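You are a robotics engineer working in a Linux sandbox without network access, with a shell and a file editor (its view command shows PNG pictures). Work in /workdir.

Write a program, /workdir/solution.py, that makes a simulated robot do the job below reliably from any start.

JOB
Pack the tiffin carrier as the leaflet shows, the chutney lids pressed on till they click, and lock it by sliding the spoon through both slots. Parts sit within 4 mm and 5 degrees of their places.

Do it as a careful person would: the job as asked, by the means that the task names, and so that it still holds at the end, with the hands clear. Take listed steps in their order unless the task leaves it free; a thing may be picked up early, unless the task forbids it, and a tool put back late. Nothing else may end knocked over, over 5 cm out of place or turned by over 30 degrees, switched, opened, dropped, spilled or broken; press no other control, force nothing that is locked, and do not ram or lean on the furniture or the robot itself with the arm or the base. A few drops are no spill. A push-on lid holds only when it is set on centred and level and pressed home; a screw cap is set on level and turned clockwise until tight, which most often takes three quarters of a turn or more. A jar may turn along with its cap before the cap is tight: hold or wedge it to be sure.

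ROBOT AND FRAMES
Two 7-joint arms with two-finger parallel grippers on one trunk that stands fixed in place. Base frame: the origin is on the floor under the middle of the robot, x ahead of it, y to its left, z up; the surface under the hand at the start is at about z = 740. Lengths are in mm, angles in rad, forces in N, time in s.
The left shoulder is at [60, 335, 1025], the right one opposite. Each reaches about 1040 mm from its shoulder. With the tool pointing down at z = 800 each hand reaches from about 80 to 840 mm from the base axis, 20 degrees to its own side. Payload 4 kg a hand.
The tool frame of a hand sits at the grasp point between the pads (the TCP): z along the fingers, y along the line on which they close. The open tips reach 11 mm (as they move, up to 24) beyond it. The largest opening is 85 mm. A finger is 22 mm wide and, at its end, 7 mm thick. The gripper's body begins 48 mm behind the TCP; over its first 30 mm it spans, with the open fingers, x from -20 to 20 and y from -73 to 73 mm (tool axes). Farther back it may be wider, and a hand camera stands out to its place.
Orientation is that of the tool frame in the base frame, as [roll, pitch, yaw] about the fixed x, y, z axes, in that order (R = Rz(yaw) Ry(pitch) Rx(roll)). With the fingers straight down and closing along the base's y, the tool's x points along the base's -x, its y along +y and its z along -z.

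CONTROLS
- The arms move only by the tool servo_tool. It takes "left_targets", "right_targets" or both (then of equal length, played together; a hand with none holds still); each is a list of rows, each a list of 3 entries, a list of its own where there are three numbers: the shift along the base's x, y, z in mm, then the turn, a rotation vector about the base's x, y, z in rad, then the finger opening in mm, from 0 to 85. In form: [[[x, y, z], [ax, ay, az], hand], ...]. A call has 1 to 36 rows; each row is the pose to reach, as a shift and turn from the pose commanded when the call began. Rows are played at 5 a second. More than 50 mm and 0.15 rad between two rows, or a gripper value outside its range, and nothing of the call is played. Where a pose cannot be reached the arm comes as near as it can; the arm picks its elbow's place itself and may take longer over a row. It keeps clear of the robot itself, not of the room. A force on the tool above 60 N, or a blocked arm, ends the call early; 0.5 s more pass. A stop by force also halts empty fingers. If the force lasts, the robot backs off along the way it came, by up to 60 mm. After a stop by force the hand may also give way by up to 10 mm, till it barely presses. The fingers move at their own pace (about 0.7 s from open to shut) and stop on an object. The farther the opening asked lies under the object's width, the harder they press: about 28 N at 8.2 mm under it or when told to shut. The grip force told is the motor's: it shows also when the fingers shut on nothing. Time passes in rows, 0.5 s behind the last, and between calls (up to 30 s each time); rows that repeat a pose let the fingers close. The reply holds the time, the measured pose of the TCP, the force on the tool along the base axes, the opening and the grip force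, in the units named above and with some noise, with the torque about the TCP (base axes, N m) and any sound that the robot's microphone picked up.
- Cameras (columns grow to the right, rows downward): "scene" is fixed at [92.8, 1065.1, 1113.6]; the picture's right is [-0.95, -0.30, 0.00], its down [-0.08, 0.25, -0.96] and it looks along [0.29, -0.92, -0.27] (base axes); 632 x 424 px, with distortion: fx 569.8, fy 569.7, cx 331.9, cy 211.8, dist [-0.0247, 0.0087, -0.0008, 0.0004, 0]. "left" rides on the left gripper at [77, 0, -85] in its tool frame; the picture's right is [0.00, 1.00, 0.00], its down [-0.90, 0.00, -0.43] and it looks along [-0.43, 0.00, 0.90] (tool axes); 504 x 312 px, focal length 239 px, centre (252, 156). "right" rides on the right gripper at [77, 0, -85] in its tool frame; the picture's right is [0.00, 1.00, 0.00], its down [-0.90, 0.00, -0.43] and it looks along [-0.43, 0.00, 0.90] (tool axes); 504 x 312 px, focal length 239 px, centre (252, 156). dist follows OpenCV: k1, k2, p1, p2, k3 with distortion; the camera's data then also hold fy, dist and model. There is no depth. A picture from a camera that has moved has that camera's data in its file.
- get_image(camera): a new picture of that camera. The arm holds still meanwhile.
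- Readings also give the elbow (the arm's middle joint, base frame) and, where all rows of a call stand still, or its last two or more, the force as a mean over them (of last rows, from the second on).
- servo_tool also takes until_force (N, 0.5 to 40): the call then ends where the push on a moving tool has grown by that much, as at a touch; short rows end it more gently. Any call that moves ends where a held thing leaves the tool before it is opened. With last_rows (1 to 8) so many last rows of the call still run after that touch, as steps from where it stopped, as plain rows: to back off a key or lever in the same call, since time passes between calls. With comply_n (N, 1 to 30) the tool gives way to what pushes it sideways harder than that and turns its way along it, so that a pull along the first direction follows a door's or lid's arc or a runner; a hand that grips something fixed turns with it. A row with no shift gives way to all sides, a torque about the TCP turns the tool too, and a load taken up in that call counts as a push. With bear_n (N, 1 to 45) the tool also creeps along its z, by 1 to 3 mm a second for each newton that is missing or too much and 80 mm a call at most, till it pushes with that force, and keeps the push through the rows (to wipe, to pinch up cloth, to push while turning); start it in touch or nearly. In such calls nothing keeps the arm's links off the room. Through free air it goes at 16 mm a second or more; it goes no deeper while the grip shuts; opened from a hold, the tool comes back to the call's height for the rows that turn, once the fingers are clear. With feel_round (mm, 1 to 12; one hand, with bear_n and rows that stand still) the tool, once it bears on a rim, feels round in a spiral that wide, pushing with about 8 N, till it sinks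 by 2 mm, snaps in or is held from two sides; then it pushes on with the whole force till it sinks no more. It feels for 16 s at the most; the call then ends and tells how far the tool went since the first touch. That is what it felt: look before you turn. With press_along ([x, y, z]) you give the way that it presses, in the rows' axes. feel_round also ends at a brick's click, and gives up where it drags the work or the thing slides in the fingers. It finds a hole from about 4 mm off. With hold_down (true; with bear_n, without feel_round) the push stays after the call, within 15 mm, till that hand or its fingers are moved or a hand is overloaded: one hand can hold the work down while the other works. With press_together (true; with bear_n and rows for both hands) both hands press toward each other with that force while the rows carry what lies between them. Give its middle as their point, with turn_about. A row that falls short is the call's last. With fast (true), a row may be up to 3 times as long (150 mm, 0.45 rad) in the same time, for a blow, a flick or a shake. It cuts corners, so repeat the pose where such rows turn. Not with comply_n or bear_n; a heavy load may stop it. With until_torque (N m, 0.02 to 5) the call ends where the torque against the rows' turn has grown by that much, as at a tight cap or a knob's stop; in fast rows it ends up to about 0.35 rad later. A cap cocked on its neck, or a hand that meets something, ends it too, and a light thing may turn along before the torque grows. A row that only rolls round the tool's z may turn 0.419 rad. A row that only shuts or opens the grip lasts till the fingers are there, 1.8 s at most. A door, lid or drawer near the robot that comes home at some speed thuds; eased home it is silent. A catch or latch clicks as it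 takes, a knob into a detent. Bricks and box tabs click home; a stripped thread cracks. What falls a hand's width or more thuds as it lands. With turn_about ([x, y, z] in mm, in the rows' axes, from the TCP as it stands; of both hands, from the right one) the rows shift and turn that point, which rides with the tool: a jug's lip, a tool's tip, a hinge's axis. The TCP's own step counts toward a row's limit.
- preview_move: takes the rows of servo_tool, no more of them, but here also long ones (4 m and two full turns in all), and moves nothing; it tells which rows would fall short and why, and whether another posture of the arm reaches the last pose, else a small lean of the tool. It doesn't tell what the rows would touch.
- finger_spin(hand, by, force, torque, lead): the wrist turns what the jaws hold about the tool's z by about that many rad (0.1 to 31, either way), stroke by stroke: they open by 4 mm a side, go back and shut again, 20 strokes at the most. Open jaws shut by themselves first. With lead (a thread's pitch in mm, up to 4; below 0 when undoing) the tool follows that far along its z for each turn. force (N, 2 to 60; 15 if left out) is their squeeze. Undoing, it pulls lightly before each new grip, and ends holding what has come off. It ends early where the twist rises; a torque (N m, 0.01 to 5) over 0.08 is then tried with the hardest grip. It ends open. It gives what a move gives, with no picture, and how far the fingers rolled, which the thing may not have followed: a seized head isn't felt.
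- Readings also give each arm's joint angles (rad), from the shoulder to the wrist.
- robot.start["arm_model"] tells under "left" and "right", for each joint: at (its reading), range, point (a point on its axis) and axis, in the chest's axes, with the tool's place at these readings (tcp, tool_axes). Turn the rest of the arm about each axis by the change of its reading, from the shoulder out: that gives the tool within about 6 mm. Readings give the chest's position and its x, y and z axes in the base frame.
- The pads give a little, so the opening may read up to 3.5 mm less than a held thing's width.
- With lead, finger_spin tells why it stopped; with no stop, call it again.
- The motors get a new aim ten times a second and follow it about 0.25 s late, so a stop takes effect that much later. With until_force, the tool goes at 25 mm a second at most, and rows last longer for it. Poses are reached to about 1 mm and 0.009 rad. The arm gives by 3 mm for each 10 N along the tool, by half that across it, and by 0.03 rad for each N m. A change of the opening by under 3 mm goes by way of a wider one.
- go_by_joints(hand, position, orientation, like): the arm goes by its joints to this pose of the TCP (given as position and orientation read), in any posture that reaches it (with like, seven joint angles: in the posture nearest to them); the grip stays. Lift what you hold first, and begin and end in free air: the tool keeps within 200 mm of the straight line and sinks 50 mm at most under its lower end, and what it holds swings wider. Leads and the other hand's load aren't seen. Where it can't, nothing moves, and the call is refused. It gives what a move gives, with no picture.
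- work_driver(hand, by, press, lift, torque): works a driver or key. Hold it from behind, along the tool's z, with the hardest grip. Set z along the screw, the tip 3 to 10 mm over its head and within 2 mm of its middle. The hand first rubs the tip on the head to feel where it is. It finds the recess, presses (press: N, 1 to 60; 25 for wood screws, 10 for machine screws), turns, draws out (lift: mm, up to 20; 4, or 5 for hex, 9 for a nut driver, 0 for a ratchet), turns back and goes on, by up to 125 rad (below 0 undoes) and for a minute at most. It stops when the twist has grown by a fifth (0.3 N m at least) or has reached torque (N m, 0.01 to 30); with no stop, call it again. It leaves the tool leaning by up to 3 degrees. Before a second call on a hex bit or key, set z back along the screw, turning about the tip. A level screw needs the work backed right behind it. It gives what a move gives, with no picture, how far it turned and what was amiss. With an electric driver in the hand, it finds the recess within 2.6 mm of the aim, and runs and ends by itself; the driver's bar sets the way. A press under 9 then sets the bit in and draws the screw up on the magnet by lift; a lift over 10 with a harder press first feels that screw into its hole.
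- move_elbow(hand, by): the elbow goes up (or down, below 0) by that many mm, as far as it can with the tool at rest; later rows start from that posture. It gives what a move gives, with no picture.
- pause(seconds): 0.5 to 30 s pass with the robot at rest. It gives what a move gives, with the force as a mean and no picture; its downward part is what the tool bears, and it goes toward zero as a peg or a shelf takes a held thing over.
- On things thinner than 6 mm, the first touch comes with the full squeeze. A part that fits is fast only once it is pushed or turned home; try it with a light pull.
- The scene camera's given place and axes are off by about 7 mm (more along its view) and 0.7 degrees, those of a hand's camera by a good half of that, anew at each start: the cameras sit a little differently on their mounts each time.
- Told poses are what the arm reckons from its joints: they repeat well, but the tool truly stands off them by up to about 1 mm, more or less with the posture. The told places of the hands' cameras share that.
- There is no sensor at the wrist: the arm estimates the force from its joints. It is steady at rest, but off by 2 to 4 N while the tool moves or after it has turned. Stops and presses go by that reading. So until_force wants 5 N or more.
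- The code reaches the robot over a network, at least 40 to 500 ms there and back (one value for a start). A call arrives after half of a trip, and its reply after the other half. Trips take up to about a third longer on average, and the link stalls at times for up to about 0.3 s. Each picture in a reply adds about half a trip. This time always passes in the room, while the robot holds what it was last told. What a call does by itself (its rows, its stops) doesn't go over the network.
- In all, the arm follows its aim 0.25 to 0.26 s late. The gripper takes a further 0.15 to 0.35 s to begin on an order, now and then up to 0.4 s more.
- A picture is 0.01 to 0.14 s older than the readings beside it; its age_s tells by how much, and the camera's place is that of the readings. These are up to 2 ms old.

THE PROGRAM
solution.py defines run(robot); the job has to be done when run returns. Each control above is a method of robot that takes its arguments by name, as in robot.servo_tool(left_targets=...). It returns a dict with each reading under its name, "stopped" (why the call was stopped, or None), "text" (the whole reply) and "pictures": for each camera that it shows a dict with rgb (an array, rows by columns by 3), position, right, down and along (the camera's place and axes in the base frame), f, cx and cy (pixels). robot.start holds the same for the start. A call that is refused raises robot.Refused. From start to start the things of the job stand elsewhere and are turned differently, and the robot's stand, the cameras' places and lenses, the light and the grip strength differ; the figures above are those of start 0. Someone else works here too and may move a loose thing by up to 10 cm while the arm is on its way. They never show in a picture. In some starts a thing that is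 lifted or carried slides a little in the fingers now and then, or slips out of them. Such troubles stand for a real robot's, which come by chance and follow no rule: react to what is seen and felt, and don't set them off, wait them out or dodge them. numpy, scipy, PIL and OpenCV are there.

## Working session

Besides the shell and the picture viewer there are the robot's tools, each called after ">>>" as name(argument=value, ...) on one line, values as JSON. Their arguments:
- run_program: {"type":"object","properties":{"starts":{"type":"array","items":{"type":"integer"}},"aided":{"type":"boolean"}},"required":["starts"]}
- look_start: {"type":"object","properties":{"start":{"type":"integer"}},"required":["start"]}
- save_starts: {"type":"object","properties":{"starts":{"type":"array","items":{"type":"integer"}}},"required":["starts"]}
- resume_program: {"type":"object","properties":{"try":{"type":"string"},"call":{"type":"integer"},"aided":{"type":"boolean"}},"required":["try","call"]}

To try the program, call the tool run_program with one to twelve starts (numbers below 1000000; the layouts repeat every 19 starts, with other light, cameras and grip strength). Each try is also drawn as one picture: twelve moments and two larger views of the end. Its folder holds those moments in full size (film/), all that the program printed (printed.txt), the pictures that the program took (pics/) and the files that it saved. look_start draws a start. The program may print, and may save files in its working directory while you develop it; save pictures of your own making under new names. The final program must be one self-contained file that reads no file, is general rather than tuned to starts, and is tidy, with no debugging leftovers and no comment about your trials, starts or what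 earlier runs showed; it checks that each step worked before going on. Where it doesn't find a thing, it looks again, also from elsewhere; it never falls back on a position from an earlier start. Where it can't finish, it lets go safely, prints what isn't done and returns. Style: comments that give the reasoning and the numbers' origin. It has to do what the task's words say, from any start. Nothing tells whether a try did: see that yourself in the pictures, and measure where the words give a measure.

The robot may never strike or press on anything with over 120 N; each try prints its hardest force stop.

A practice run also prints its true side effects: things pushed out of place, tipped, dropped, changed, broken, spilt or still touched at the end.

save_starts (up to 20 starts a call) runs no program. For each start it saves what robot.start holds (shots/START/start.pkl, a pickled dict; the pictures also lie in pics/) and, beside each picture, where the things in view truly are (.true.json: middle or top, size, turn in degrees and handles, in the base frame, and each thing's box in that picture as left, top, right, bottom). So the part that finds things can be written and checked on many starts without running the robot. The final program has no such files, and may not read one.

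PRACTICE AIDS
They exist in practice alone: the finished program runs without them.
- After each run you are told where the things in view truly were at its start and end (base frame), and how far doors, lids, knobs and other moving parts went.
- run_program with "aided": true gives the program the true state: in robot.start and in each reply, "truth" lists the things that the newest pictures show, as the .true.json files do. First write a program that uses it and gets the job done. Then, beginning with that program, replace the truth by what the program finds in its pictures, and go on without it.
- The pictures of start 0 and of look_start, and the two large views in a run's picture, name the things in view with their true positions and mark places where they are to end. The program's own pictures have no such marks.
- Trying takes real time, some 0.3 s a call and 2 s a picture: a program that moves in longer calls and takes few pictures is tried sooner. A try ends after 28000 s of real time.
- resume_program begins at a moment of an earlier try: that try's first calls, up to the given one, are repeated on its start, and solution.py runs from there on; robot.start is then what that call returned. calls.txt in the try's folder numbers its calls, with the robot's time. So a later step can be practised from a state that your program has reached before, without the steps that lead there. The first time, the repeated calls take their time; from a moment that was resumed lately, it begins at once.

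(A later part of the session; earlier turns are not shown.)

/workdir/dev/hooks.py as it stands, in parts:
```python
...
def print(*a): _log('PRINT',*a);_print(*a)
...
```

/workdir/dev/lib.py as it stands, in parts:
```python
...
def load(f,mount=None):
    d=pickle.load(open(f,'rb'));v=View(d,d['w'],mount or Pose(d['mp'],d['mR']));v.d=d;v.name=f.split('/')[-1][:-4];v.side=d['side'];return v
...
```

>>> run_program(starts=[52,53,17,58,60], aided=true)

```text
start 52: the program ran to its end; ended at 2031 s after 1049 calls; force stops 0; side effects: none; picture: runs/017_start52/film.png
truly, at the start (base frame, mm): tiffin frame middle [455.0, 217.0, 845.0], turned -87.0 degrees; red-banded tin middle [497.0, 411.0, 772.0], turned -90.0 degrees; yellow-banded tin middle [347.0, 580.0, 772.0], turned -90.0 degrees; green-banded tin middle [347.0, 410.0, 772.0], turned -90.0 degrees; fried pakoda middle [567.0, 269.0, 752.0], turned -87.0 degrees; fried pakoda middle [443.0, -263.0, 752.0], turned 173.0 degrees; fried pakoda middle [272.0, 30.0, 752.0], turned -140.0 degrees; fried pakoda middle [625.0, -105.0, 752.0], turned -100.0 degrees; fried pakoda middle [403.0, 7.0, 756.0], turned 178.0 degrees; fried pakoda middle [401.0, -142.0, 756.0], turned 102.0 degrees; hard-boiled egg middle [345.0, -142.0, 764.0], turned -90.0 degrees; hard-boiled egg middle [351.0, -258.0, 760.0], turned 130.0 degrees; mint chutney pot middle [317.0, 165.0, 756.0], turned 129.0 degrees; tomato chutney pot middle [407.0, -70.0, 760.0], turned 65.0 degrees; tiffin lid middle [497.0, 581.0, 755.0], turned -90.0 degrees; locking spoon middle [551.0, -43.0, 757.0], turned -90.0 degrees
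truly, at the end (base frame, mm): tiffin frame middle [455.0, 217.0, 845.0], turned -87.0 degrees; red-banded tin middle [456.0, 218.0, 774.0], turned -87.0 degrees; yellow-banded tin middle [347.0, 580.0, 772.0], turned -90.0 degrees; green-banded tin middle [347.0, 410.0, 772.0], turned -90.0 degrees; fried pakoda middle [431.0, 179.0, 764.0], turned -118.0 degrees; fried pakoda middle [482.0, 182.0, 764.0], turned 122.0 degrees; fried pakoda middle [499.0, 223.0, 764.0], turned 175.0 degrees; fried pakoda middle [473.0, 259.0, 764.0], turned -120.0 degrees; fried pakoda middle [427.0, 256.0, 764.0], turned -56.0 degrees; fried pakoda middle [412.0, 217.0, 764.0], turned -172.0 degrees; hard-boiled egg middle [345.0, -142.0, 764.0], turned -90.0 degrees; hard-boiled egg middle [351.0, -258.0, 760.0], turned 130.0 degrees; mint chutney pot middle [317.0, 165.0, 756.0], turned 129.0 degrees; tomato chutney pot middle [407.0, -70.0, 760.0], turned 65.0 degrees; tiffin lid middle [497.0, 581.0, 755.0], turned -90.0 degrees; locking spoon middle [551.0, -43.0, 757.0], turned -90.0 degrees
the pakoda is not where it was
sim 2031.0 real 2947 pics 117

start 53: the program ran to its end; ended at 2015 s after 1061 calls; force stops 0; side effects: none; picture: runs/017_start53/film.png
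truly, at the start (base frame, mm): tiffin frame middle [527.0, 162.0, 845.0], turned -87.0 degrees; red-banded tin middle [574.0, 370.0, 772.0], turned -90.0 degrees; yellow-banded tin middle [424.0, 540.0, 772.0], turned -90.0 degrees; green-banded tin middle [424.0, 370.0, 772.0], turned -90.0 degrees; fried pakoda middle [366.0, 221.0, 752.0], turned -2.0 degrees; fried pakoda middle [331.0, -188.0, 752.0], turned 117.0 degrees; fried pakoda middle [469.0, -203.0, 756.0], turned 46.0 degrees; fried pakoda middle [737.0, -181.0, 752.0], turned 125.0 degrees; fried pakoda middle [453.0, -43.0, 756.0], turned 178.0 degrees; fried pakoda middle [351.0, -308.0, 752.0], turned -145.0 degrees; hard-boiled egg middle [384.0, 21.0, 764.0], turned -146.0 degrees; hard-boiled egg middle [539.0, -312.0, 760.0], turned 13.0 degrees; mint chutney pot middle [339.0, 104.0, 756.0], turned 14.0 degrees; tomato chutney pot middle [485.0, 28.0, 760.0], turned 23.0 degrees; tiffin lid middle [574.0, 540.0, 755.0], turned -90.0 degrees; locking spoon middle [601.0, -94.0, 757.0], turned -90.0 degrees
truly, at the end (base frame, mm): tiffin frame middle [527.0, 162.0, 845.0], turned -87.0 degrees; red-banded tin middle [527.0, 161.0, 774.0], turned -86.0 degrees; yellow-banded tin middle [424.0, 540.0, 772.0], turned -90.0 degrees; green-banded tin middle [424.0, 370.0, 772.0], turned -90.0 degrees; fried pakoda middle [548.0, 201.0, 764.0], turned 62.0 degrees; fried pakoda middle [483.0, 160.0, 764.0], turned 9.0 degrees; fried pakoda middle [569.0, 163.0, 764.0], turned 2.0 degrees; fried pakoda middle [502.0, 200.0, 764.0], turned -59.0 degrees; fried pakoda middle [551.0, 123.0, 764.0], turned 129.0 degrees; fried pakoda middle [510.0, 122.0, 764.0], turned 62.0 degrees; hard-boiled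 egg middle [384.0, 21.0, 764.0], turned -146.0 degrees; hard-boiled egg middle [539.0, -312.0, 760.0], turned 13.0 degrees; mint chutney pot middle [339.0, 104.0, 756.0], turned 14.0 degrees; tomato chutney pot middle [485.0, 28.0, 760.0], turned 23.0 degrees; tiffin lid middle [574.0, 540.0, 755.0], turned -90.0 degrees; locking spoon middle [601.0, -93.0, 757.0], turned -90.0 degrees
the right hand did not get there: it fell short
the pakoda is not where it was
sim 2014.8 real 2863 pics 124

start 17: the program ran to its end; ended at 2049 s after 863 calls; force stops 0; side effects: none; picture: runs/017_start17/film.png
truly, at the start (base frame, mm): tiffin frame middle [480.0, 153.0, 845.0], turned -85.0 degrees; red-banded tin middle [524.0, 374.0, 772.0], turned -89.0 degrees; yellow-banded tin middle [373.0, 543.0, 772.0], turned -89.0 degrees; green-banded tin middle [374.0, 373.0, 772.0], turned -89.0 degrees; fried pakoda middle [347.0, 157.0, 752.0], turned -153.0 degrees; fried pakoda middle [460.0, 27.0, 756.0], turned -132.0 degrees; fried pakoda middle [261.0, 73.0, 752.0], turned -49.0 degrees; fried pakoda middle [392.0, -131.0, 756.0], turned 142.0 degrees; fried pakoda middle [403.0, -43.0, 756.0], turned 178.0 degrees; fried pakoda middle [608.0, -64.0, 752.0], turned 96.0 degrees; hard-boiled egg middle [314.0, -310.0, 760.0], turned 134.0 degrees; hard-boiled egg middle [488.0, -295.0, 760.0], turned 40.0 degrees; mint chutney pot middle [403.0, -292.0, 756.0], turned -139.0 degrees; tomato chutney pot middle [331.0, 233.0, 756.0], turned 143.0 degrees; tiffin lid middle [523.0, 544.0, 755.0], turned -89.0 degrees; locking spoon middle [551.0, -94.0, 757.0], turned -90.0 degrees
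truly, at the end (base frame, mm): tiffin frame middle [480.0, 153.0, 845.0], turned -85.0 degrees; red-banded tin middle [480.0, 153.0, 774.0], turned -86.0 degrees; yellow-banded tin middle [373.0, 543.0, 772.0], turned -89.0 degrees; green-banded tin middle [374.0, 373.0, 772.0], turned -89.0 degrees; fried pakoda middle [504.0, 117.0, 764.0], turned 124.0 degrees; fried pakoda middle [522.0, 158.0, 764.0], turned 7.0 degrees; fried pakoda middle [498.0, 193.0, 764.0], turned -120.0 degrees; fried pakoda middle [462.0, 116.0, 764.0], turned -118.0 degrees; fried pakoda middle [457.0, 191.0, 764.0], turned -54.0 degrees; fried pakoda middle [439.0, 147.0, 764.0], turned 9.0 degrees; hard-boiled egg middle [314.0, -310.0, 760.0], turned 134.0 degrees; hard-boiled egg middle [488.0, -295.0, 760.0], turned 40.0 degrees; mint chutney pot middle [403.0, -292.0, 756.0], turned -139.0 degrees; tomato chutney pot middle [331.0, 233.0, 756.0], turned 143.0 degrees; tiffin lid middle [523.0, 544.0, 755.0], turned -89.0 degrees; locking spoon middle [551.0, -94.0, 757.0], turned -90.0 degrees
the right hand did not get there: it fell short
the right hand did not get there: it fell short
the pakoda is not where it was
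the pakoda slipped out of the fingers
the pakoda slipped out of the fingers
sim 2048.4 real 2846 pics 120

start 58: the program ran to its end; ended at 2032 s after 1005 calls; force stops 0; side effects: none; picture: runs/017_start58/film.png
truly, at the start (base frame, mm): tiffin frame middle [488.0, 157.0, 845.0], turned -94.0 degrees; red-banded tin middle [524.0, 370.0, 772.0], turned -90.0 degrees; yellow-banded tin middle [374.0, 540.0, 772.0], turned -90.0 degrees; green-banded tin middle [374.0, 370.0, 772.0], turned -90.0 degrees; fried pakoda middle [341.0, 17.0, 756.0], turned -90.0 degrees; fried pakoda middle [400.0, -297.0, 752.0], turned 21.0 degrees; fried pakoda middle [277.0, 68.0, 752.0], turned 155.0 degrees; fried pakoda middle [369.0, -135.0, 756.0], turned -8.0 degrees; fried pakoda middle [312.0, 133.0, 752.0], turned 143.0 degrees; fried pakoda middle [274.0, -111.0, 752.0], turned -172.0 degrees; hard-boiled egg middle [416.0, -60.0, 764.0], turned -61.0 degrees; hard-boiled egg middle [667.0, -259.0, 760.0], turned 170.0 degrees; mint chutney pot middle [613.0, -131.0, 756.0], turned -123.0 degrees; tomato chutney pot middle [419.0, 17.0, 760.0], turned 115.0 degrees; tiffin lid middle [524.0, 540.0, 755.0], turned -90.0 degrees; locking spoon middle [551.0, -93.0, 757.0], turned -90.0 degrees
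truly, at the end (base frame, mm): tiffin frame middle [488.0, 157.0, 845.0], turned -94.0 degrees; red-banded tin middle [488.0, 157.0, 774.0], turned -94.0 degrees; yellow-banded tin middle [374.0, 540.0, 772.0], turned -90.0 degrees; green-banded tin middle [374.0, 370.0, 772.0], turned -90.0 degrees; fried pakoda middle [466.0, 120.0, 764.0], turned -124.0 degrees; fried pakoda middle [528.0, 154.0, 764.0], turned -4.0 degrees; fried pakoda middle [510.0, 195.0, 764.0], turned -122.0 degrees; fried pakoda middle [444.0, 160.0, 764.0], turned -2.0 degrees; fried pakoda middle [471.0, 197.0, 764.0], turned 115.0 degrees; fried pakoda middle [509.0, 118.0, 764.0], turned 120.0 degrees; hard-boiled egg middle [416.0, -60.0, 764.0], turned -61.0 degrees; hard-boiled egg middle [667.0, -259.0, 760.0], turned 170.0 degrees; mint chutney pot middle [613.0, -131.0, 756.0], turned -123.0 degrees; tomato chutney pot middle [419.0, 17.0, 760.0], turned 115.0 degrees; tiffin lid middle [524.0, 540.0, 755.0], turned -90.0 degrees; locking spoon middle [551.0, -93.0, 757.0], turned -90.0 degrees
the right hand did not get there: it fell short
sim 2032.3 real 2872 pics 112

start 60: the program ran to its end; ended at 2033 s after 1112 calls; force stops 0; side effects: none; picture: runs/017_start60/film.png
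truly, at the start (base frame, mm): tiffin frame middle [513.0, 226.0, 845.0], turned -101.0 degrees; red-banded tin middle [574.0, 420.0, 772.0], turned -90.0 degrees; yellow-banded tin middle [424.0, 590.0, 772.0], turned -90.0 degrees; green-banded tin middle [424.0, 420.0, 772.0], turned -90.0 degrees; fried pakoda middle [370.0, 259.0, 752.0], turned 160.0 degrees; fried pakoda middle [321.0, -115.0, 752.0], turned -12.0 degrees; fried pakoda middle [328.0, 52.0, 752.0], turned 143.0 degrees; fried pakoda middle [657.0, -38.0, 752.0], turned 22.0 degrees; fried pakoda middle [453.0, 7.0, 756.0], turned 178.0 degrees; fried pakoda middle [457.0, 78.0, 756.0], turned 155.0 degrees; hard-boiled egg middle [573.0, -263.0, 760.0], turned -128.0 degrees; hard-boiled egg middle [401.0, -135.0, 764.0], turned -102.0 degrees; mint chutney pot middle [368.0, 167.0, 756.0], turned 130.0 degrees; tomato chutney pot middle [537.0, -7.0, 760.0], turned -90.0 degrees; tiffin lid middle [574.0, 590.0, 755.0], turned -90.0 degrees; locking spoon middle [601.0, -44.0, 757.0], turned -90.0 degrees
truly, at the end (base frame, mm): tiffin frame middle [513.0, 226.0, 845.0], turned -101.0 degrees; red-banded tin middle [512.0, 226.0, 774.0], turned -102.0 degrees; yellow-banded tin middle [424.0, 590.0, 772.0], turned -90.0 degrees; green-banded tin middle [424.0, 420.0, 772.0], turned -90.0 degrees; fried pakoda middle [499.0, 267.0, 764.0], turned -63.0 degrees; fried pakoda middle [523.0, 184.0, 764.0], turned -71.0 degrees; fried pakoda middle [555.0, 220.0, 764.0], turned 172.0 degrees; fried pakoda middle [485.0, 192.0, 764.0], turned -133.0 degrees; fried pakoda middle [541.0, 260.0, 764.0], turned -137.0 degrees; fried pakoda middle [466.0, 235.0, 764.0], turned 175.0 degrees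; hard-boiled egg middle [573.0, -263.0, 760.0], turned -128.0 degrees; hard-boiled egg middle [401.0, -135.0, 764.0], turned -102.0 degrees; mint chutney pot middle [368.0, 167.0, 756.0], turned 130.0 degrees; tomato chutney pot middle [537.0, -7.0, 760.0], turned -90.0 degrees; tiffin lid middle [574.0, 590.0, 755.0], turned -90.0 degrees; locking spoon middle [601.0, -44.0, 757.0], turned -90.0 degrees
sim 2033.0 real 2896 pics 119
```

```bash
cd /workdir; cat > dev/t55.py <<'E'
import glob,re,sys,numpy as np
np.set_printoptions(precision=1,suppress=True,linewidth=200)
R=[]
for f in sorted(glob.glob(f'runs/{sys.argv[1]}/log.txt')):
    for l in open(f):
        if 'TRIAL' in l:
            w=l.split();A=[np.array(a.split(),float) for a in re.findall(r'\[([^\]]*)\]',l)];ypr,want,true,seen=A;r=l.split(']')[3].split();k=l.split(']')[1].split()
            n=np.linalg.norm(want);got=(true+seen)/2
            R.append([int(w[3][1]),k[1]=='e',float(k[0]),ypr[0],ypr[1],np.degrees(np.arctan2(want[1],want[0])),n,got@want/n,(want[0]*got[1]-want[1]*got[0])/n,float(r[0]),float(r[1]),np.linalg.norm(true-seen)])
R=np.array(R)
for e in(1,0):
  for F in(2,4,7):
    S=R[(R[:,0]==F)&(R[:,1]==e)];print('edge' if e else 'centre',F,len(S),'short',np.sort(S[:,6]-S[:,7]),'lat sd',S[:,8].std().round(1),'yaw sd',S[:,9].std().round(1))
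print(R[(R[:,1]==1)&(abs(R[:,6]-R[:,7])>2)][:,[0,2,3,4,5,6,7,8,9]]);print('tilt',R[:,10].max(),'seen-true',np.percentile(R[:,11],[50,90,100]))
E
python dev/t55.py '017*'; grep -hE "CAPDRAG" runs/017*/log.txt; for r in 52 53 17 58 60; do echo $r $(grep -E "RIGHT|STOOD|TOPPLED|PRINT" runs/017_start$r/log.txt | awk '{print $3=="RIGHT"? $5 : $3=="PRINT"? "!"$NF : $3}'); grep -m1 -B12 TRIAL runs/017_start$r/log.txt >/dev/null; grep REL runs/017_start$r/log.txt | awk -F'(' 'NF==7' | head -1 | cut -d'(' -f2- | sed 's/d t0//g'; done; grep -h "fell short" -B3 runs/017*/log.txt | cut -c1-150
```

```text
edge 2 22 short [-1.6 -1.1 -1.  -0.8 -0.6 -0.5 -0.5 -0.4 -0.4 -0.2 -0.1  0.2  0.3  0.3  0.3  0.3  0.5  0.8  1.   1.3  1.4  1.8] lat sd 0.6 yaw sd 0.2
edge 4 32 short [-2.6 -2.3 -1.8 -1.6 -1.5 -1.2 -0.8 -0.1  0.2  0.2  0.3  0.5  0.7  0.8  0.9  0.9  1.   1.2  1.4  1.6  2.3  2.4  2.5  2.8  2.8  3.3  3.4  3.5  4.4  5.3  5.5  5.8] lat sd 0.6 yaw sd 0.5
edge 7 24 short [-1.  -0.6 -0.   1.   1.3  1.7  2.   2.2  2.6  2.7  3.3  3.4  3.5  3.6  3.7  3.8  3.8  3.8  4.   4.7  4.9  5.2  5.5  5.7] lat sd 0.7 yaw sd 0.6
centre 2 11 short [-1.  -0.2 -0.1  0.5  0.6  0.6  0.8  0.9  1.2  1.5  3.2] lat sd 0.5 yaw sd 0.9
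centre 4 4 short [-0.6  0.7  1.3  1.6] lat sd 0.1 yaw sd 0.0
centre 7 7 short [-0.7 -0.6 -0.1  0.8  1.3  1.4  3.9] lat sd 0.7 yaw sd 0.3
[[   7.     2.     6.    10.   138.7    3.3   -0.     0.1    0. ]
 [   4.     3.     8.    10.   118.5    5.2   -0.1   -0.     0. ]
 [   4.    24.    82.    20.   -92.6    2.2    4.5   -0.7    0. ]
 [   4.     3.     6.    10.   121.8    5.9    0.4    0.1    0. ]
 [   7.    16.   177.   -20.   103.3    3.9    0.1    0.     0. ]
 [   7.    13.   -99.    20.   112.2    4.8    0.1   -0.     0. ]
 [   7.    23.   113.    10.    80.9    5.7    0.2    2.     0. ]
 [   4.    23.   175.   -20.   118.8    4.6    1.8   -0.7    1. ]
 [   7.    36.    70.    20.   -59.5    3.9    0.2   -0.2    0. ]
 [   7.    11.    89.    20.  -103.3    5.7    0.7   -0.2    0. ]
 [   7.    22.    90.    20.   -85.1    3.5    0.    -0.     0. ]
 [   4.     9.   176.     0.   110.6    3.4    1.    -0.1   -1. ]
 [   7.     3.    77.    10.   176.6    3.4    0.1   -0.2    1. ]
 [   4.    24.   -76.   -20.  -103.7    4.2    6.9    0.2    1. ]
 [   7.     3.  -179.    10.    38.8    5.3    0.     0.     0. ]
 [   7.     2.  -176.    10.    44.1    4.6    0.6    0.8    0. ]
 [   7.     3.    59.     5.  -121.4    4.2    0.5   -0.8    1. ]
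 [   7.     9.   -57.    10.  -103.     2.7    0.5   -0.3    0. ]
 [   4.     1.   -74.    15.     7.6    4.5    1.8    0.2    0. ]
 [   7.     3.  -176.    10.    41.6    3.6    0.    -0.2    0. ]
 [   7.     2.  -177.    10.    46.     3.9    0.1    0.2    0. ]
 [   4.     2.  -135.     0.     4.2    5.5   -0.2    0.1    0. ]
 [   4.    15.   -22.     0.    82.6    4.6    2.3   -0.7    0. ]
 [   7.    11.  -100.    20.   123.4    6.     0.3   -0.2    0. ]
 [   7.     2.    45.     0.  -163.1    2.4   -0.3   -0.1    0. ]
 [   4.     3.   124.     0.    -1.4    4.     1.5   -0.4    0. ]
 [   7.    10.   -67.    10.   -98.5    4.8    2.2   -0.2    1. ]
 [   7.     3.   -12.     5.   156.8    2.3    0.3   -0.1    0. ]
 [   4.     3.   122.   -10.    48.     4.     0.6   -0.7    0. ]
 [   4.     8.   -34.     0.    86.3    4.7    0.3   -0.8    0. ]
 [   4.     6.   101.    20.  -110.2    5.2    1.9   -0.2    0. ]
 [   4.     4.    81.    20.  -136.7    4.7    1.2    1.     0. ]]
tilt 0.0 seen-true [0.7 1.3 2.4]
263s c115 CAPDRAG [14.1 14.1 -0.1] [11.9 10.5  0. ]
236s c113 CAPDRAG [10.  17.3 -0. ] [ 7.3 14.2  0. ]
228s c115 CAPDRAG [ 0. 20. -0.] [ 0.3 16.   0. ]
237s c112 CAPDRAG [-4.   6.9 -0. ] [-3.7  6.3 -0. ]
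233s c118 CAPDRAG [  0. -28.  -0.] [  1.8 -22.9   0. ]
52 TOPPLED !was
1.7,-3.0 -1|1.5,-2.7 3) (-0.8,0.1 -3|-0.1,1.2 -4) (-3.1,2.5 -0|-2.0,2.6 3) (-0.5,0.3 0|-1.2,1.4 0) (0.7,-3.8 -8|0.2,-3.6 -9) (-1.0,-0.2 5|-2.0,-0.2 1)
53 !short !was
3.1,1.6 5|4.0,1.6 6) (-0.5,-0.4 -2|-0.3,0.2 -0) (2.2,-1.4 -1|1.7,-2.8 4) (0.1,1.3 -3|0.7,1.2 -2) (-2.0,-0.9 -2|-1.8,0.0 -5) (-1.0,2.1 5|-2.0,1.1 6)
17 TOPPLED TOPPLED 157 !short !short 156 STOOD 69 STOOD !was !fingers 109 STOOD !fingers
-0.5,1.6 -0|0.1,1.8 2) (-1.3,-0.5 -4|0.2,0.0 -32) (0.8,-1.7 2|1.2,-1.6 19) (-0.1,-1.3 -2|-1.2,-1.6 5) (-0.8,1.1 3|-0.7,0.8 5) (0.7,-3.1 5|0.9,-3.0 2)
58 !short
0.1,-1.3 5|1.2,-1.6 9) (-0.6,2.0 2|-0.6,1.3 -8) (-1.4,0.9 -1|-1.6,1.1 1) (2.5,0.5 -1|2.7,0.2 -3) (-0.8,-2.1 0|-0.5,-1.6 -5) (0.8,1.1 1|0.4,0.9 2)
60 TOPPLED 139 STOOD
0.3,-0.1 -1|-0.5,0.5 -1) (0.3,-2.7 -6|0.8,-3.7 -4) (-1.6,-0.5 8|-0.2,-0.9 17) (-0.5,-0.1 -1|-1.4,0.7 1) (0.1,0.8 5|0.2,0.5 7) (1.3,-2.6 5|1.2,-2.9 6)
466s c196   sight pakoda 0.72 [389.4 -31.9 754.7] yaw -178.7 tilt 0.0 moved [2.  2.1 0. ] [-0.   0.   1.2] err [ 0.4  1.1 12.7] yaw 158.3 ttilt 159 di
470s c197   feel_to left 0.7 [ 0.4  0.4 -0.4] z 768.7 F [-0.6, -1.5, 0.3]
472s c198   grip 27.4 -> 29.6 8.1 F [0.0, -1.8, 0.1]
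482s c203 PRINT the right hand did not get there: it fell short
492s c208 ELBOW [-1.7 -0.6 -2.8  2.3 -1.4 -0.5  0.3]
497s c210   feel_to left 0.7 [ 0.5 -0.2  0.4] z 769.4 F [0.3, 0.3, 1.4]
499s c211   grip 39.3 -> 39.7 0.0 F [-0.1, 0.5, 2.0]
510s c216 PRINT the right hand did not get there: it fell short
--
242s c122 look v024_r_look_at__look [ 703.4 -174.8  869.9] [165 -25   0] w 85.0 q3 0.0
242s c122   sight pakoda 0.79 [ 736.7 -181.5  740. ] yaw 126.7 tilt 0.0 moved [0.8 1.4 0. ] [ 0.   0.  -8.4] err [-0.3 -0.5  0. ] yaw 1.7 ttilt 0 dip 
242s c122 INSPECTED pakoda err [-0.3 -0.5  0. ] yaw 1.7 ttilt 0 dip 0.0
250s c125 PRINT the right hand did not get there: it fell short
--
276s c126   sight pakoda 0.75 [311.7 132.5 752.1] yaw -5.5 tilt 0.0 moved [ 0.7 -0.7  0. ] [-0.  0. -2.] err [-0.3 -0.5 12.1] yaw -148.5 ttilt 0 dip 0
280s c127   feel_to left 0.3 [-0.3  0.  -0.2] z 765.4 F [0.8, 0.7, -0.1]
282s c128   grip 27.3 -> 31.0 7.6 F [0.2, 1.5, -1.8]
293s c133 PRINT the right hand did not get there: it fell short
```

```bash
cd /workdir && grep -h "RIGHT" runs/017*/log.txt | cut -c1-150; grep -h "not where\|slipped" -B3 runs/017*/log.txt | cut -c1-165; cat dev/ik.py | head -30; python - <<'E'
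import glob,pickle,numpy as np
np.set_printoptions(precision=1,suppress=True)
for r,n in((17,32),(17,33),(17,34),(53,24),(53,25),(58,25),(58,26)):
    f=glob.glob(f'/workdir/runs/017_start{r}/v{n:03d}*')[0];d=pickle.load(open(f,'rb'));print(f[18:],d['t'],d['q'])
E
```

```text
430s c186 RIGHT tilt 157 right 14.7 (array([-180,  -45,    0]), array([150,  45,   0]), array([391.2, -33.6, 760. ]), -90) 9
631s c260 RIGHT tilt 156 left 14.6 (array([ 5, 45,  0]), array([ 30, -45,   0]), array([441. , -53.9, 760.1]), -90) 9
703s c289 RIGHT tilt 69 left 7.8 (array([-156,  -35,    0]), array([-150,   34,    0]), array([441. , -53.9, 757.9]), -69) 11
1277s c522 RIGHT tilt 109 right 12.6 (array([ 96, -45,   0]), array([120,  45,   0]), array([401. , -63.7, 758.6]), -90) 9
443s c227 RIGHT tilt 139 left 14.6 (array([ 36, -45,   0]), array([30, 45,  0]), array([441. , -22.9, 761.4]), -90) 11
773s c314   grip 46.0 -> 46.1 0.0 F [4.1, -2.3, -2.6]
778s c317 look v047_l_hover__look [449.5 -50.9 823.9] [ 23 -23   0] w 46.1 q3 -0.3
778s c317   sight pakoda 0.00 [437.7 -59.8 744. ] yaw -157.1 tilt 0.0 moved [-4.1 -5.6  0. ] [0. 0. 0.] err [45.7 71.2  0. ] yaw 60.9 ttilt 0 dip -0.0
778s c317 PRINT the pakoda is not where it was
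--
1156s c474   feel_to left 1.1 [-0.7  0.9  0. ] z 775.0 F [-1.3, 2.0, -0.6]
1157s c475   grip 25.7 -> 28.4 11.1 F [-0.5, 1.6, 0.5]
1164s c478 STOP stopped in row 9 (left hand): the held thing left the tool; the commanded pose is now the measured one
1164s c478 PRINT the pakoda slipped out of the fingers
--
1630s c671   sight red tin 0.31 [479.2 152.4 745.8] yaw -85.8 tilt 0.0 moved [ 0.6  0.4 -0.2] [-0.  -0.  -0.1] err [-0.8 -0.6 -0.2] yaw 0.2 ttilt 0 dip -0.0
1630s c671   frame err [-1.3 -0.7  0. ] yaw -0.4 ttilt 0 dip 0.0
1636s c673 STOP stopped in row 12 (left hand): the held thing left the tool; the commanded pose is now the measured one
1636s c673 PRINT the pakoda slipped out of the fingers
--
287s c137 TOPPLED
295s c143 look v026_r_look_at__look [446.1  25.  874. ] [165 -25   0] w 84.8 q3 0.1
295s c143   sight pakoda 0.08 [472.8  15.1 744. ] yaw 63.1 tilt 0.0 moved [-4.8 -2.1  0. ] [-0.  -0.  95.6] err [-24.2  14.1   0. ] yaw -44.9 ttilt 0 dip 0.0
295s c143 PRINT the pakoda is not where it was
--
956s c498   grip 46.0 -> 46.5 0.3 F [-0.2, 0.6, -0.4]
958s c501 look v072_l_hover__look [439.6 -74.8 825.2] [139   0   0] w 46.5 q3 -0.1
958s c501   sight pakoda 0.00 [443.5 -68.9 744. ] yaw 134.1 tilt 0.0 moved [3.9 6.  0. ] [-0.  0.  0.] err [-57.5 -47.9  -0. ] yaw -2.9 ttilt 0 dip -0.0
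958s c501 PRINT the pakoda is not where it was
import pickle
_AM=pickle.load(open('/workdir/shots/0/start.pkl','rb'))['arm_model']
def fk(side,q):
    M=_AM[side];T=Pose((0,0,1024.8));P=[];A=[]
    for a,p,at,x in zip(M['axis'],M['point'],M['at'],q):
        a=unit(np.array(a));P.append(T@p);A.append(T.R@a);R=turn(a*(x-at));T=T@Pose(p-R@p,R)
    return T@Pose(M['tcp'],Rotation.from_matrix(np.array(M['tool_axes']).T).as_matrix()),np.array(P),np.array(A)
def ik_path(side,q,path,W=np.ones(7)):
    q=np.array(q,float);lo,hi=np.array(_AM[side]['range']).T;out=[]
    for g in path:
        for _ in range(3):
            T,P,A=fk(side,q);J=np.r_[np.cross(A,T.p-P).T/1000,A.T]*W;e=np.r_[(g.p-T.p)/1000,turn_vector(g.R@T.R.T)]
            d=W*(J.T@np.linalg.solve(J@J.T+1e-5*np.eye(6),e));bad=(q+d<lo+.1)|(q+d>hi-.1+.07*(np.arange(7)==3))
            if bad.any(): J=J*~bad;d=W*(J.T@np.linalg.solve(J@J.T+1e-4*np.eye(6),e))
            q=np.clip(q+d,lo,hi)
        out.append((q,P[3],np.linalg.norm(e)))
    return out
class _R: start={s+k:v for s in('left','right') for k,v in{'_orientation':[0,0,0],'_position':np.zeros(3),'_grip_width':0,'_gripper_force':0,'_joint angles':[0]*7}.items()}
ARMS={s:Arm(_R,s) for s in('left','right')}
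start17/v032_r_hover__look.pkl 466.2 [-1.7 -0.7 -2.8  2.3 -1.3 -0.5  0.1]
start17/v033_r_overview__look.pkl 537.3 [ 0.4  0.1 -0.6  1.8  0.5  1.  -1.1]
start17/v034_r_overview__look.pkl 541.8 [ 0.  -0.2  0.1  2.  -0.   0.8  0.1]
start53/v024_r_look_at__look.pkl 241.9 [ 0.4  0.8  0.   1.4  0.4  0.6 -0.9]
start53/v025_r_overview__look.pkl 266.3 [ 0.5  0.3 -0.5  1.5  0.6  1.1 -1.1]
start58/v025_r_hover__look.pkl 276.4 [ 0.7  0.9 -0.5  1.4  0.1  1.1 -1.2]
start58/v026_r_overview__look.pkl 320.1 [ 0.8  0.3 -0.1  1.6  0.4  1.1 -1. ]
```

```bash
cd /workdir && ls && wc -l src/*.py && cat dev/build.sh && cat src/a_head.py
```

```text
dev
pics
runs
shots
solution.py
src
start0
tmp
   108 src/a_head.py
    55 src/b_shapes.py
   208 src/c_view.py
   225 src/d_arm.py
   104 src/e_calibrate.py
   130 src/f_steel.py
    97 src/g_colour.py
   215 src/h_parts.py
   204 src/i_bench.py
   183 src/j_plan.py
   305 src/k_hands.py
   127 src/k_threader.py
   298 src/l_job.py
  2259 total
#!/bin/bash
# usage: build.sh [extra dev files]
cd /workdir; cat src/[a-y]_*.py dev/hooks.py "$@" > solution.py; python -m pyflakes solution.py 2>/dev/null; python -c "compile(open('solution.py').read(),'s','exec')"
"""Pack the tiffin carrier as its leaflet shows and lock it with the spoon.

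Lengths are in mm, angles in rad, forces in N.
"""
import copy
import functools
import itertools
from collections import Counter, namedtuple

import cv2
import numpy as np
from scipy.ndimage import gaussian_filter, gaussian_filter1d, maximum_filter1d
from scipy.optimize import least_squares
from scipy.spatial import ConvexHull
from scipy.spatial.transform import Rotation, Slerp

X, Y, Z = np.eye(3)
DEG = np.pi / 180
TABLE = 740.0


class Trouble(Exception):
    """A step did not go as planned; the caller looks again and retries."""


class Slipped(Trouble):
    """The held part has left the fingers."""


# ---------------------------------------------------------------- poses

def turn(vector):
    return Rotation.from_rotvec(vector).as_matrix()


def turn_vector(matrix):
    return Rotation.from_matrix(matrix).as_rotvec()


def unit(v):
    return v / (np.linalg.norm(v, axis=-1, keepdims=True) + 1e-12)


def heading(v):
    return np.arctan2(v[1], v[0])


def level(angle):
    """The level unit vector with this heading."""
    return np.array([np.cos(angle), np.sin(angle), 0.0])


def shifts_round(way):
    return [way * X, -way * X, way * Y, -way * Y]


def wrap(angle, period=2 * np.pi):
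    return (angle + period / 2) % period - period / 2


def apart(a, b):
    """Distance as seen from above."""
    return np.linalg.norm((np.asarray(a) - b)[..., :2], axis=-1)


class Pose:
    """A rigid transform. `a @ b` composes poses, `a @ points` maps points."""

    def __init__(self, p=(0, 0, 0), R=np.eye(3)):
        self.p, self.R = np.array(p, float), np.array(R, float)

    @staticmethod
    def flat(p, yaw=0.0, dip=0.0):
        return Pose(p, turn(Z * yaw) @ turn(Y * dip))

    def __matmul__(self, other):
        if isinstance(other, Pose):
            return Pose(self @ other.p, self.R @ other.R)
        return np.asarray(other, float) @ self.R.T + self.p

    def __add__(self, shift):
        return Pose(self.p + shift, self.R)

    def at_height(self, z):
        return Pose([*self.p[:2], z], self.R)

    def nudged(self, step, pivot=0 * Z):
        """Shifted by step[:3] and turned by step[3:] about a pivot, all in its own axes."""
        R = turn(step[3:])
        return self @ Pose(step[:3] + pivot - R @ pivot, R)

    @property
    def inv(self):
        return Pose(-self.p @ self.R, self.R.T)

    @property
    def yaw(self):
        return heading(self.R[:, 0])

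    @property
    def dip(self):
        return -np.arcsin(self.R[2, 0])

    @property
    def tilt(self):
        return np.arccos(min(1.0, abs(self.R[2, 2])))
```

```bash
cd /workdir && cat src/d_arm.py
```

```text
# ---------------------------------------------------------------- arms

FAST = 220.0  # mm/s through free air
GRIP_STEP = 3.1  # a smaller change of the opening would go by way of a wider one
FINGERS_DOWN = np.diag([-1.0, 1.0, -1.0])
UPPER_ARM, FOREARM, WRIST_TO_TCP = 421.0, 314.0, 309.5  # from the arm model
RIGHT_SHOULDER = np.array([60.0, -335.0, 1025.0])
MAST = np.array([-66.0, 0.0, 0.0])  # the pole between the arms, 60 thick


def hand_pose(p, yaw, pitch=0.0, roll=0.0):
    """Fingers down, the camera looking along `yaw`. Pitch swings the tips that way,
    roll swings them along the line on which they close."""
    return Pose(p, turn(Z * yaw) @ turn(-Y * pitch) @ turn(X * roll) @ FINGERS_DOWN)


def aimed(eye, point):
    """The hand poses that put the camera at `eye`, looking at a point."""
    along = unit(point - eye)
    swing = Pose(R=turn(unit(np.cross(-Z, along)) * np.arccos(-along[2])))
    hands = [swing @ hand_pose((0, 0, 0), yaw, -CAMERA_TILT) for yaw in angles(180, 15)[1:]]
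    return [hand + (eye - hand @ MOUNT.p) for hand in hands]


def lean_and_yaw(pose):
    """Split a tool orientation into a yaw and a lean (a level turn vector) after it."""
    fingers = pose.R[:, 2]
    lean = unit(np.cross(-Z, fingers)) * np.arccos(np.clip(-fingers[2], -1, 1))
    return lean, heading(-(turn(-lean) @ pose.R)[:, 0])


def pace(path, speed, turn_speed=0.65):
    """A path as rows 0.2 s apart, easing in and out. A row may span 50 mm and 0.15 rad."""
    places, turns = np.array([pose.p for pose in path]), Rotation.from_matrix([pose.R for pose in path])
    steps = np.maximum(np.linalg.norm(np.diff(places, axis=0), axis=1) / speed,
                       (turns[1:] * turns[:-1].inv()).magnitude() / turn_speed)
    times = np.r_[0, (steps + 1e-6).cumsum()]
    shares = []
    while sum(shares) < times[-1] * 5:  # each call of 36 rows begins and ends at rest
        count = int(np.clip(np.ceil(times[-1] * 5 - sum(shares)) + 2, 3, 36))
        shares += [min(1, (min(row, count - 1 - row) + 0.5) / 2) for row in range(count)]
    at = np.minimum(np.cumsum(shares) / sum(shares), 1) * times[-1]
    return [Pose([np.interp(t, times, column) for column in places.T], R)
            for t, R in zip(at, Slerp(times, turns)(at).as_matrix())]


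class Arm:
    def __init__(self, robot, side):
        self.robot, self.side = robot, side
        self.sign = 1 if side == "left" else -1
        self.shoulder = RIGHT_SHOULDER * [1, -self.sign, 1]
        self.mount = MOUNT
        self.home = hand_pose([380, 520 * self.sign, 1130], np.pi + 0.5 * self.sign)
        self.grip = 85.0
        self.strength = None
        self.bias = np.zeros(6)
        self.load = self.held = None  # the part in the fingers, and its pose in tool axes
        self.sounds = ""
        self.take_in(robot.start)

    def take_in(self, reply):
        self.reply = reply
        self.sounds += str(reply.get("heard") or "")
        self.read()

    def read(self):
        reply = self.reply
        orientation = Rotation.from_euler("xyz", reply[self.side + "_orientation"]).as_matrix()
        self.pose = Pose(reply[self.side + "_position"] + self.bias[:3], turn(self.bias[3:]) @ orientation)
        self.opening = reply[self.side + "_grip_width"]
        self.squeeze = reply[self.side + "_gripper_force"]
        self.joints = np.array(reply[self.side + "_joint angles"])

    def is_at(self, pose):
        miss = pose.inv @ self.pose
        return np.linalg.norm(miss.p) < 5 and np.linalg.norm(turn_vector(miss.R)) < 0.04

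    def is_holding(self):
        return self.squeeze > 2 and self.opening > 2

    def unload(self):
        """Note that the load is left where the hand has it now, and return it."""
        part = self.load
        part.pose = self.pose @ self.held
        self.load = self.held = None
        return part

    def wrist(self, pose):
        return pose.p - WRIST_TO_TCP * pose.R[:, 2] - self.shoulder

    def posture(self, pose):
        """Joint angles for a pose, with the elbow straight above the shoulder-wrist line."""
        wrist = self.wrist(pose)
        span, bearing = np.linalg.norm(wrist), heading(wrist)
        elbow = np.arccos(np.clip((span ** 2 - UPPER_ARM ** 2 - FOREARM ** 2) / (2 * UPPER_ARM * FOREARM), -1, 1))
        shoulder = np.arccos(wrist[2] / span) - heading(UPPER_ARM * X + FOREARM * level(elbow))
        forearm = turn(Z * bearing) @ turn(Y * (shoulder + elbow))
        local = forearm.T @ pose.R
        twist, bend = heading(local[:, 2]), np.arccos(np.clip(local[2, 2], -1, 1))
        if abs(twist) > np.pi / 2:
            twist, bend = wrap(twist + np.pi), -bend
        roll = heading((turn(-Y * bend) @ turn(-Z * twist) @ local)[:, 0])
        return np.array([-self.sign * bearing, shoulder, 0, elbow, self.sign * twist, bend,
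                         self.sign * wrap(roll + np.pi)])

    def reaches(self, pose, margin=1.0):
        """Whether the joints stay well inside their ranges (2.53, 2.04 and 3.05 rad),
        and the wrist clear of the mast and the other shoulder."""
        q, wrist = self.posture(pose), self.wrist(pose) + self.shoulder
        return (0.3 * margin < q[3] < 2.53 - 0.07 * margin and abs(q[5]) < 2.04 - 0.12 * margin
                and abs(q[6] + q[4] * np.cos(q[5])) < 3.05 - 0.3 * margin
                and apart(wrist, MAST) > 105 and np.linalg.norm(wrist - self.shoulder * [1, -1, 1]) > 220)

    def winding(self, pose):
        """The yaw, counted so that it never passes the wrist's dead angle, where the camera
        looks away from the shoulder."""
        bearing = heading(self.wrist(pose))
        return bearing + (lean_and_yaw(pose)[1] - bearing) % (2 * np.pi)

    def between(self, start, goal, level_load=False):
        """Closely spaced poses on a straight way. With a level load the lean turns with the hand."""
        first, last = lean_and_yaw(start)[0], lean_and_yaw(goal)[0]
        yaw, swing = self.winding(start), self.winding(goal) - self.winding(start)
        count = 2 + int(max(np.linalg.norm(goal.p - start.p) / 15, (np.linalg.norm(last - first) + abs(swing)) / 0.1))
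        poses = []
        for s in np.linspace(0, 1, count):
            lean = (turn(Z * level_load * swing * s) @ first * (1 - s)
                    + turn(Z * level_load * swing * (s - 1)) @ last * s)
            poses.append(Pose(start.p + s * (goal.p - start.p), turn(lean)) @ hand_pose((0, 0, 0), yaw + s * swing))
        return poses

    def servo(self, poses, **options):
        """Play poses as rows. Returns why the call was stopped, or None."""
        rows = [[(pose.p - self.pose.p).tolist(), turn_vector(pose.R @ self.pose.R.T).tolist(), float(self.grip)]
                for pose in poses]
        self.take_in(self.robot.servo_tool(**{self.side + "_targets": rows}, **options))
        if self.load and (not self.is_holding() or "left the tool" in (self.reply["stopped"] or "")):
            raise Slipped(f"the {self.unload().name} slipped out of the fingers")
        return self.reply["stopped"]

    def follow(self, path, speed):
        """Go through free air; anything that keeps the hand from its goal is Trouble."""
        poses = pace(path, speed)
        for first in range(0, len(poses), 36):
            leg = poses[first:first + 36]
            stopped = self.servo(leg)
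            # Rows count from the commanded pose, which after a touch is not the measured one.
            if not stopped and not self.is_at(leg[-1]):
                self.settle()
                stopped = self.servo(pace([self.pose, leg[-1]], 60)[:36])
            if stopped or not self.is_at(leg[-1]):
                raise Trouble(f"the {self.side} hand did not get there: {stopped or 'it fell short'}")

    def move(self, goal, speed=100.0):
        self.follow(self.between(self.pose, goal), speed)

    def feel_to(self, goal, force=7.0, near=2.0):
        """Go gently till the hand gets there or meets something. Returns the way that is left.

        The force is off by up to 4 N on the move, so a stop counts only when it comes twice
        at one place, or `near` the goal.
        """
        stop = np.inf
        while True:
            poses = pace([self.pose, goal], 24.0)
            stopped = self.servo(poses[:36], until_force=force)
            left = np.linalg.norm(goal.p - self.pose.p)
            if left < near or left > stop - 1.5 or not stopped and len(poses) <= 36:
                return left
            stop = left

    def touch_down(self, force, way):
        """Sink step by step till something bears this force; at rest the reading is steady enough
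        for that. Returns whether it came within this way."""
        def push_after(step):
            self.servo([self.pose + -step * Z] * 5)
            return self.reply[self.side + "_mean force"][2]

        free = push_after(0.3)
        return any(push_after(0.7) > free + force for _ in range(round(way / 0.7)))

        self.grip = np.clip(opening, 0, 85)
        self.servo([self.pose])

    def test_strength(self):
        self.set_grip(0)
        self.settle()
        self.strength = self.squeeze
        self.set_grip(85)

    def close_on(self, width, force):
        """Close on a thing with about this force; the full strength comes 8.2 mm under its width.
        It goes in one step, as a step that ends just at the thing's width can bring the full strength."""
        self.set_grip(width - max(8.2 * force / self.strength, 3))
        if self.squeeze < force / 3:
            self.set_grip(self.grip - GRIP_STEP)

    def unwind(self, pose):
        """Go by the joints to the plain elbow-up posture that `posture` assumes."""
        self.take_in(self.robot.go_by_joints(
            hand=self.side, position=pose.p.tolist(), like=self.posture(pose).tolist(),
            orientation=Rotation.from_matrix(pose.R).as_euler("xyz").tolist()))

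    def raise_elbow(self):
        """Over many moves the elbow wanders to the side, where `reaches` no longer holds."""
        if abs(self.joints[2]) > 0.5:
            self.take_in(self.robot.move_elbow(hand=self.side, by=200))

    def settle(self):
        self.take_in(self.robot.pause(seconds=0.5))

    def look(self):
        """A picture at rest: the hand still drifts by about 1 mm as a move ends.

        The camera's told place is steadier than the TCP reading and differs from it by
        about 1 mm, so the readings are brought to agree with it.
        """
        self.settle()
        view = View(self.robot.get_image(camera=self.side)["pictures"][self.side], self.opening, self.mount)
        self.bias += 0.3 * np.r_[view.tool.p - self.pose.p, turn_vector(view.tool.R @ self.pose.R.T)]
        self.read()
        return view
```

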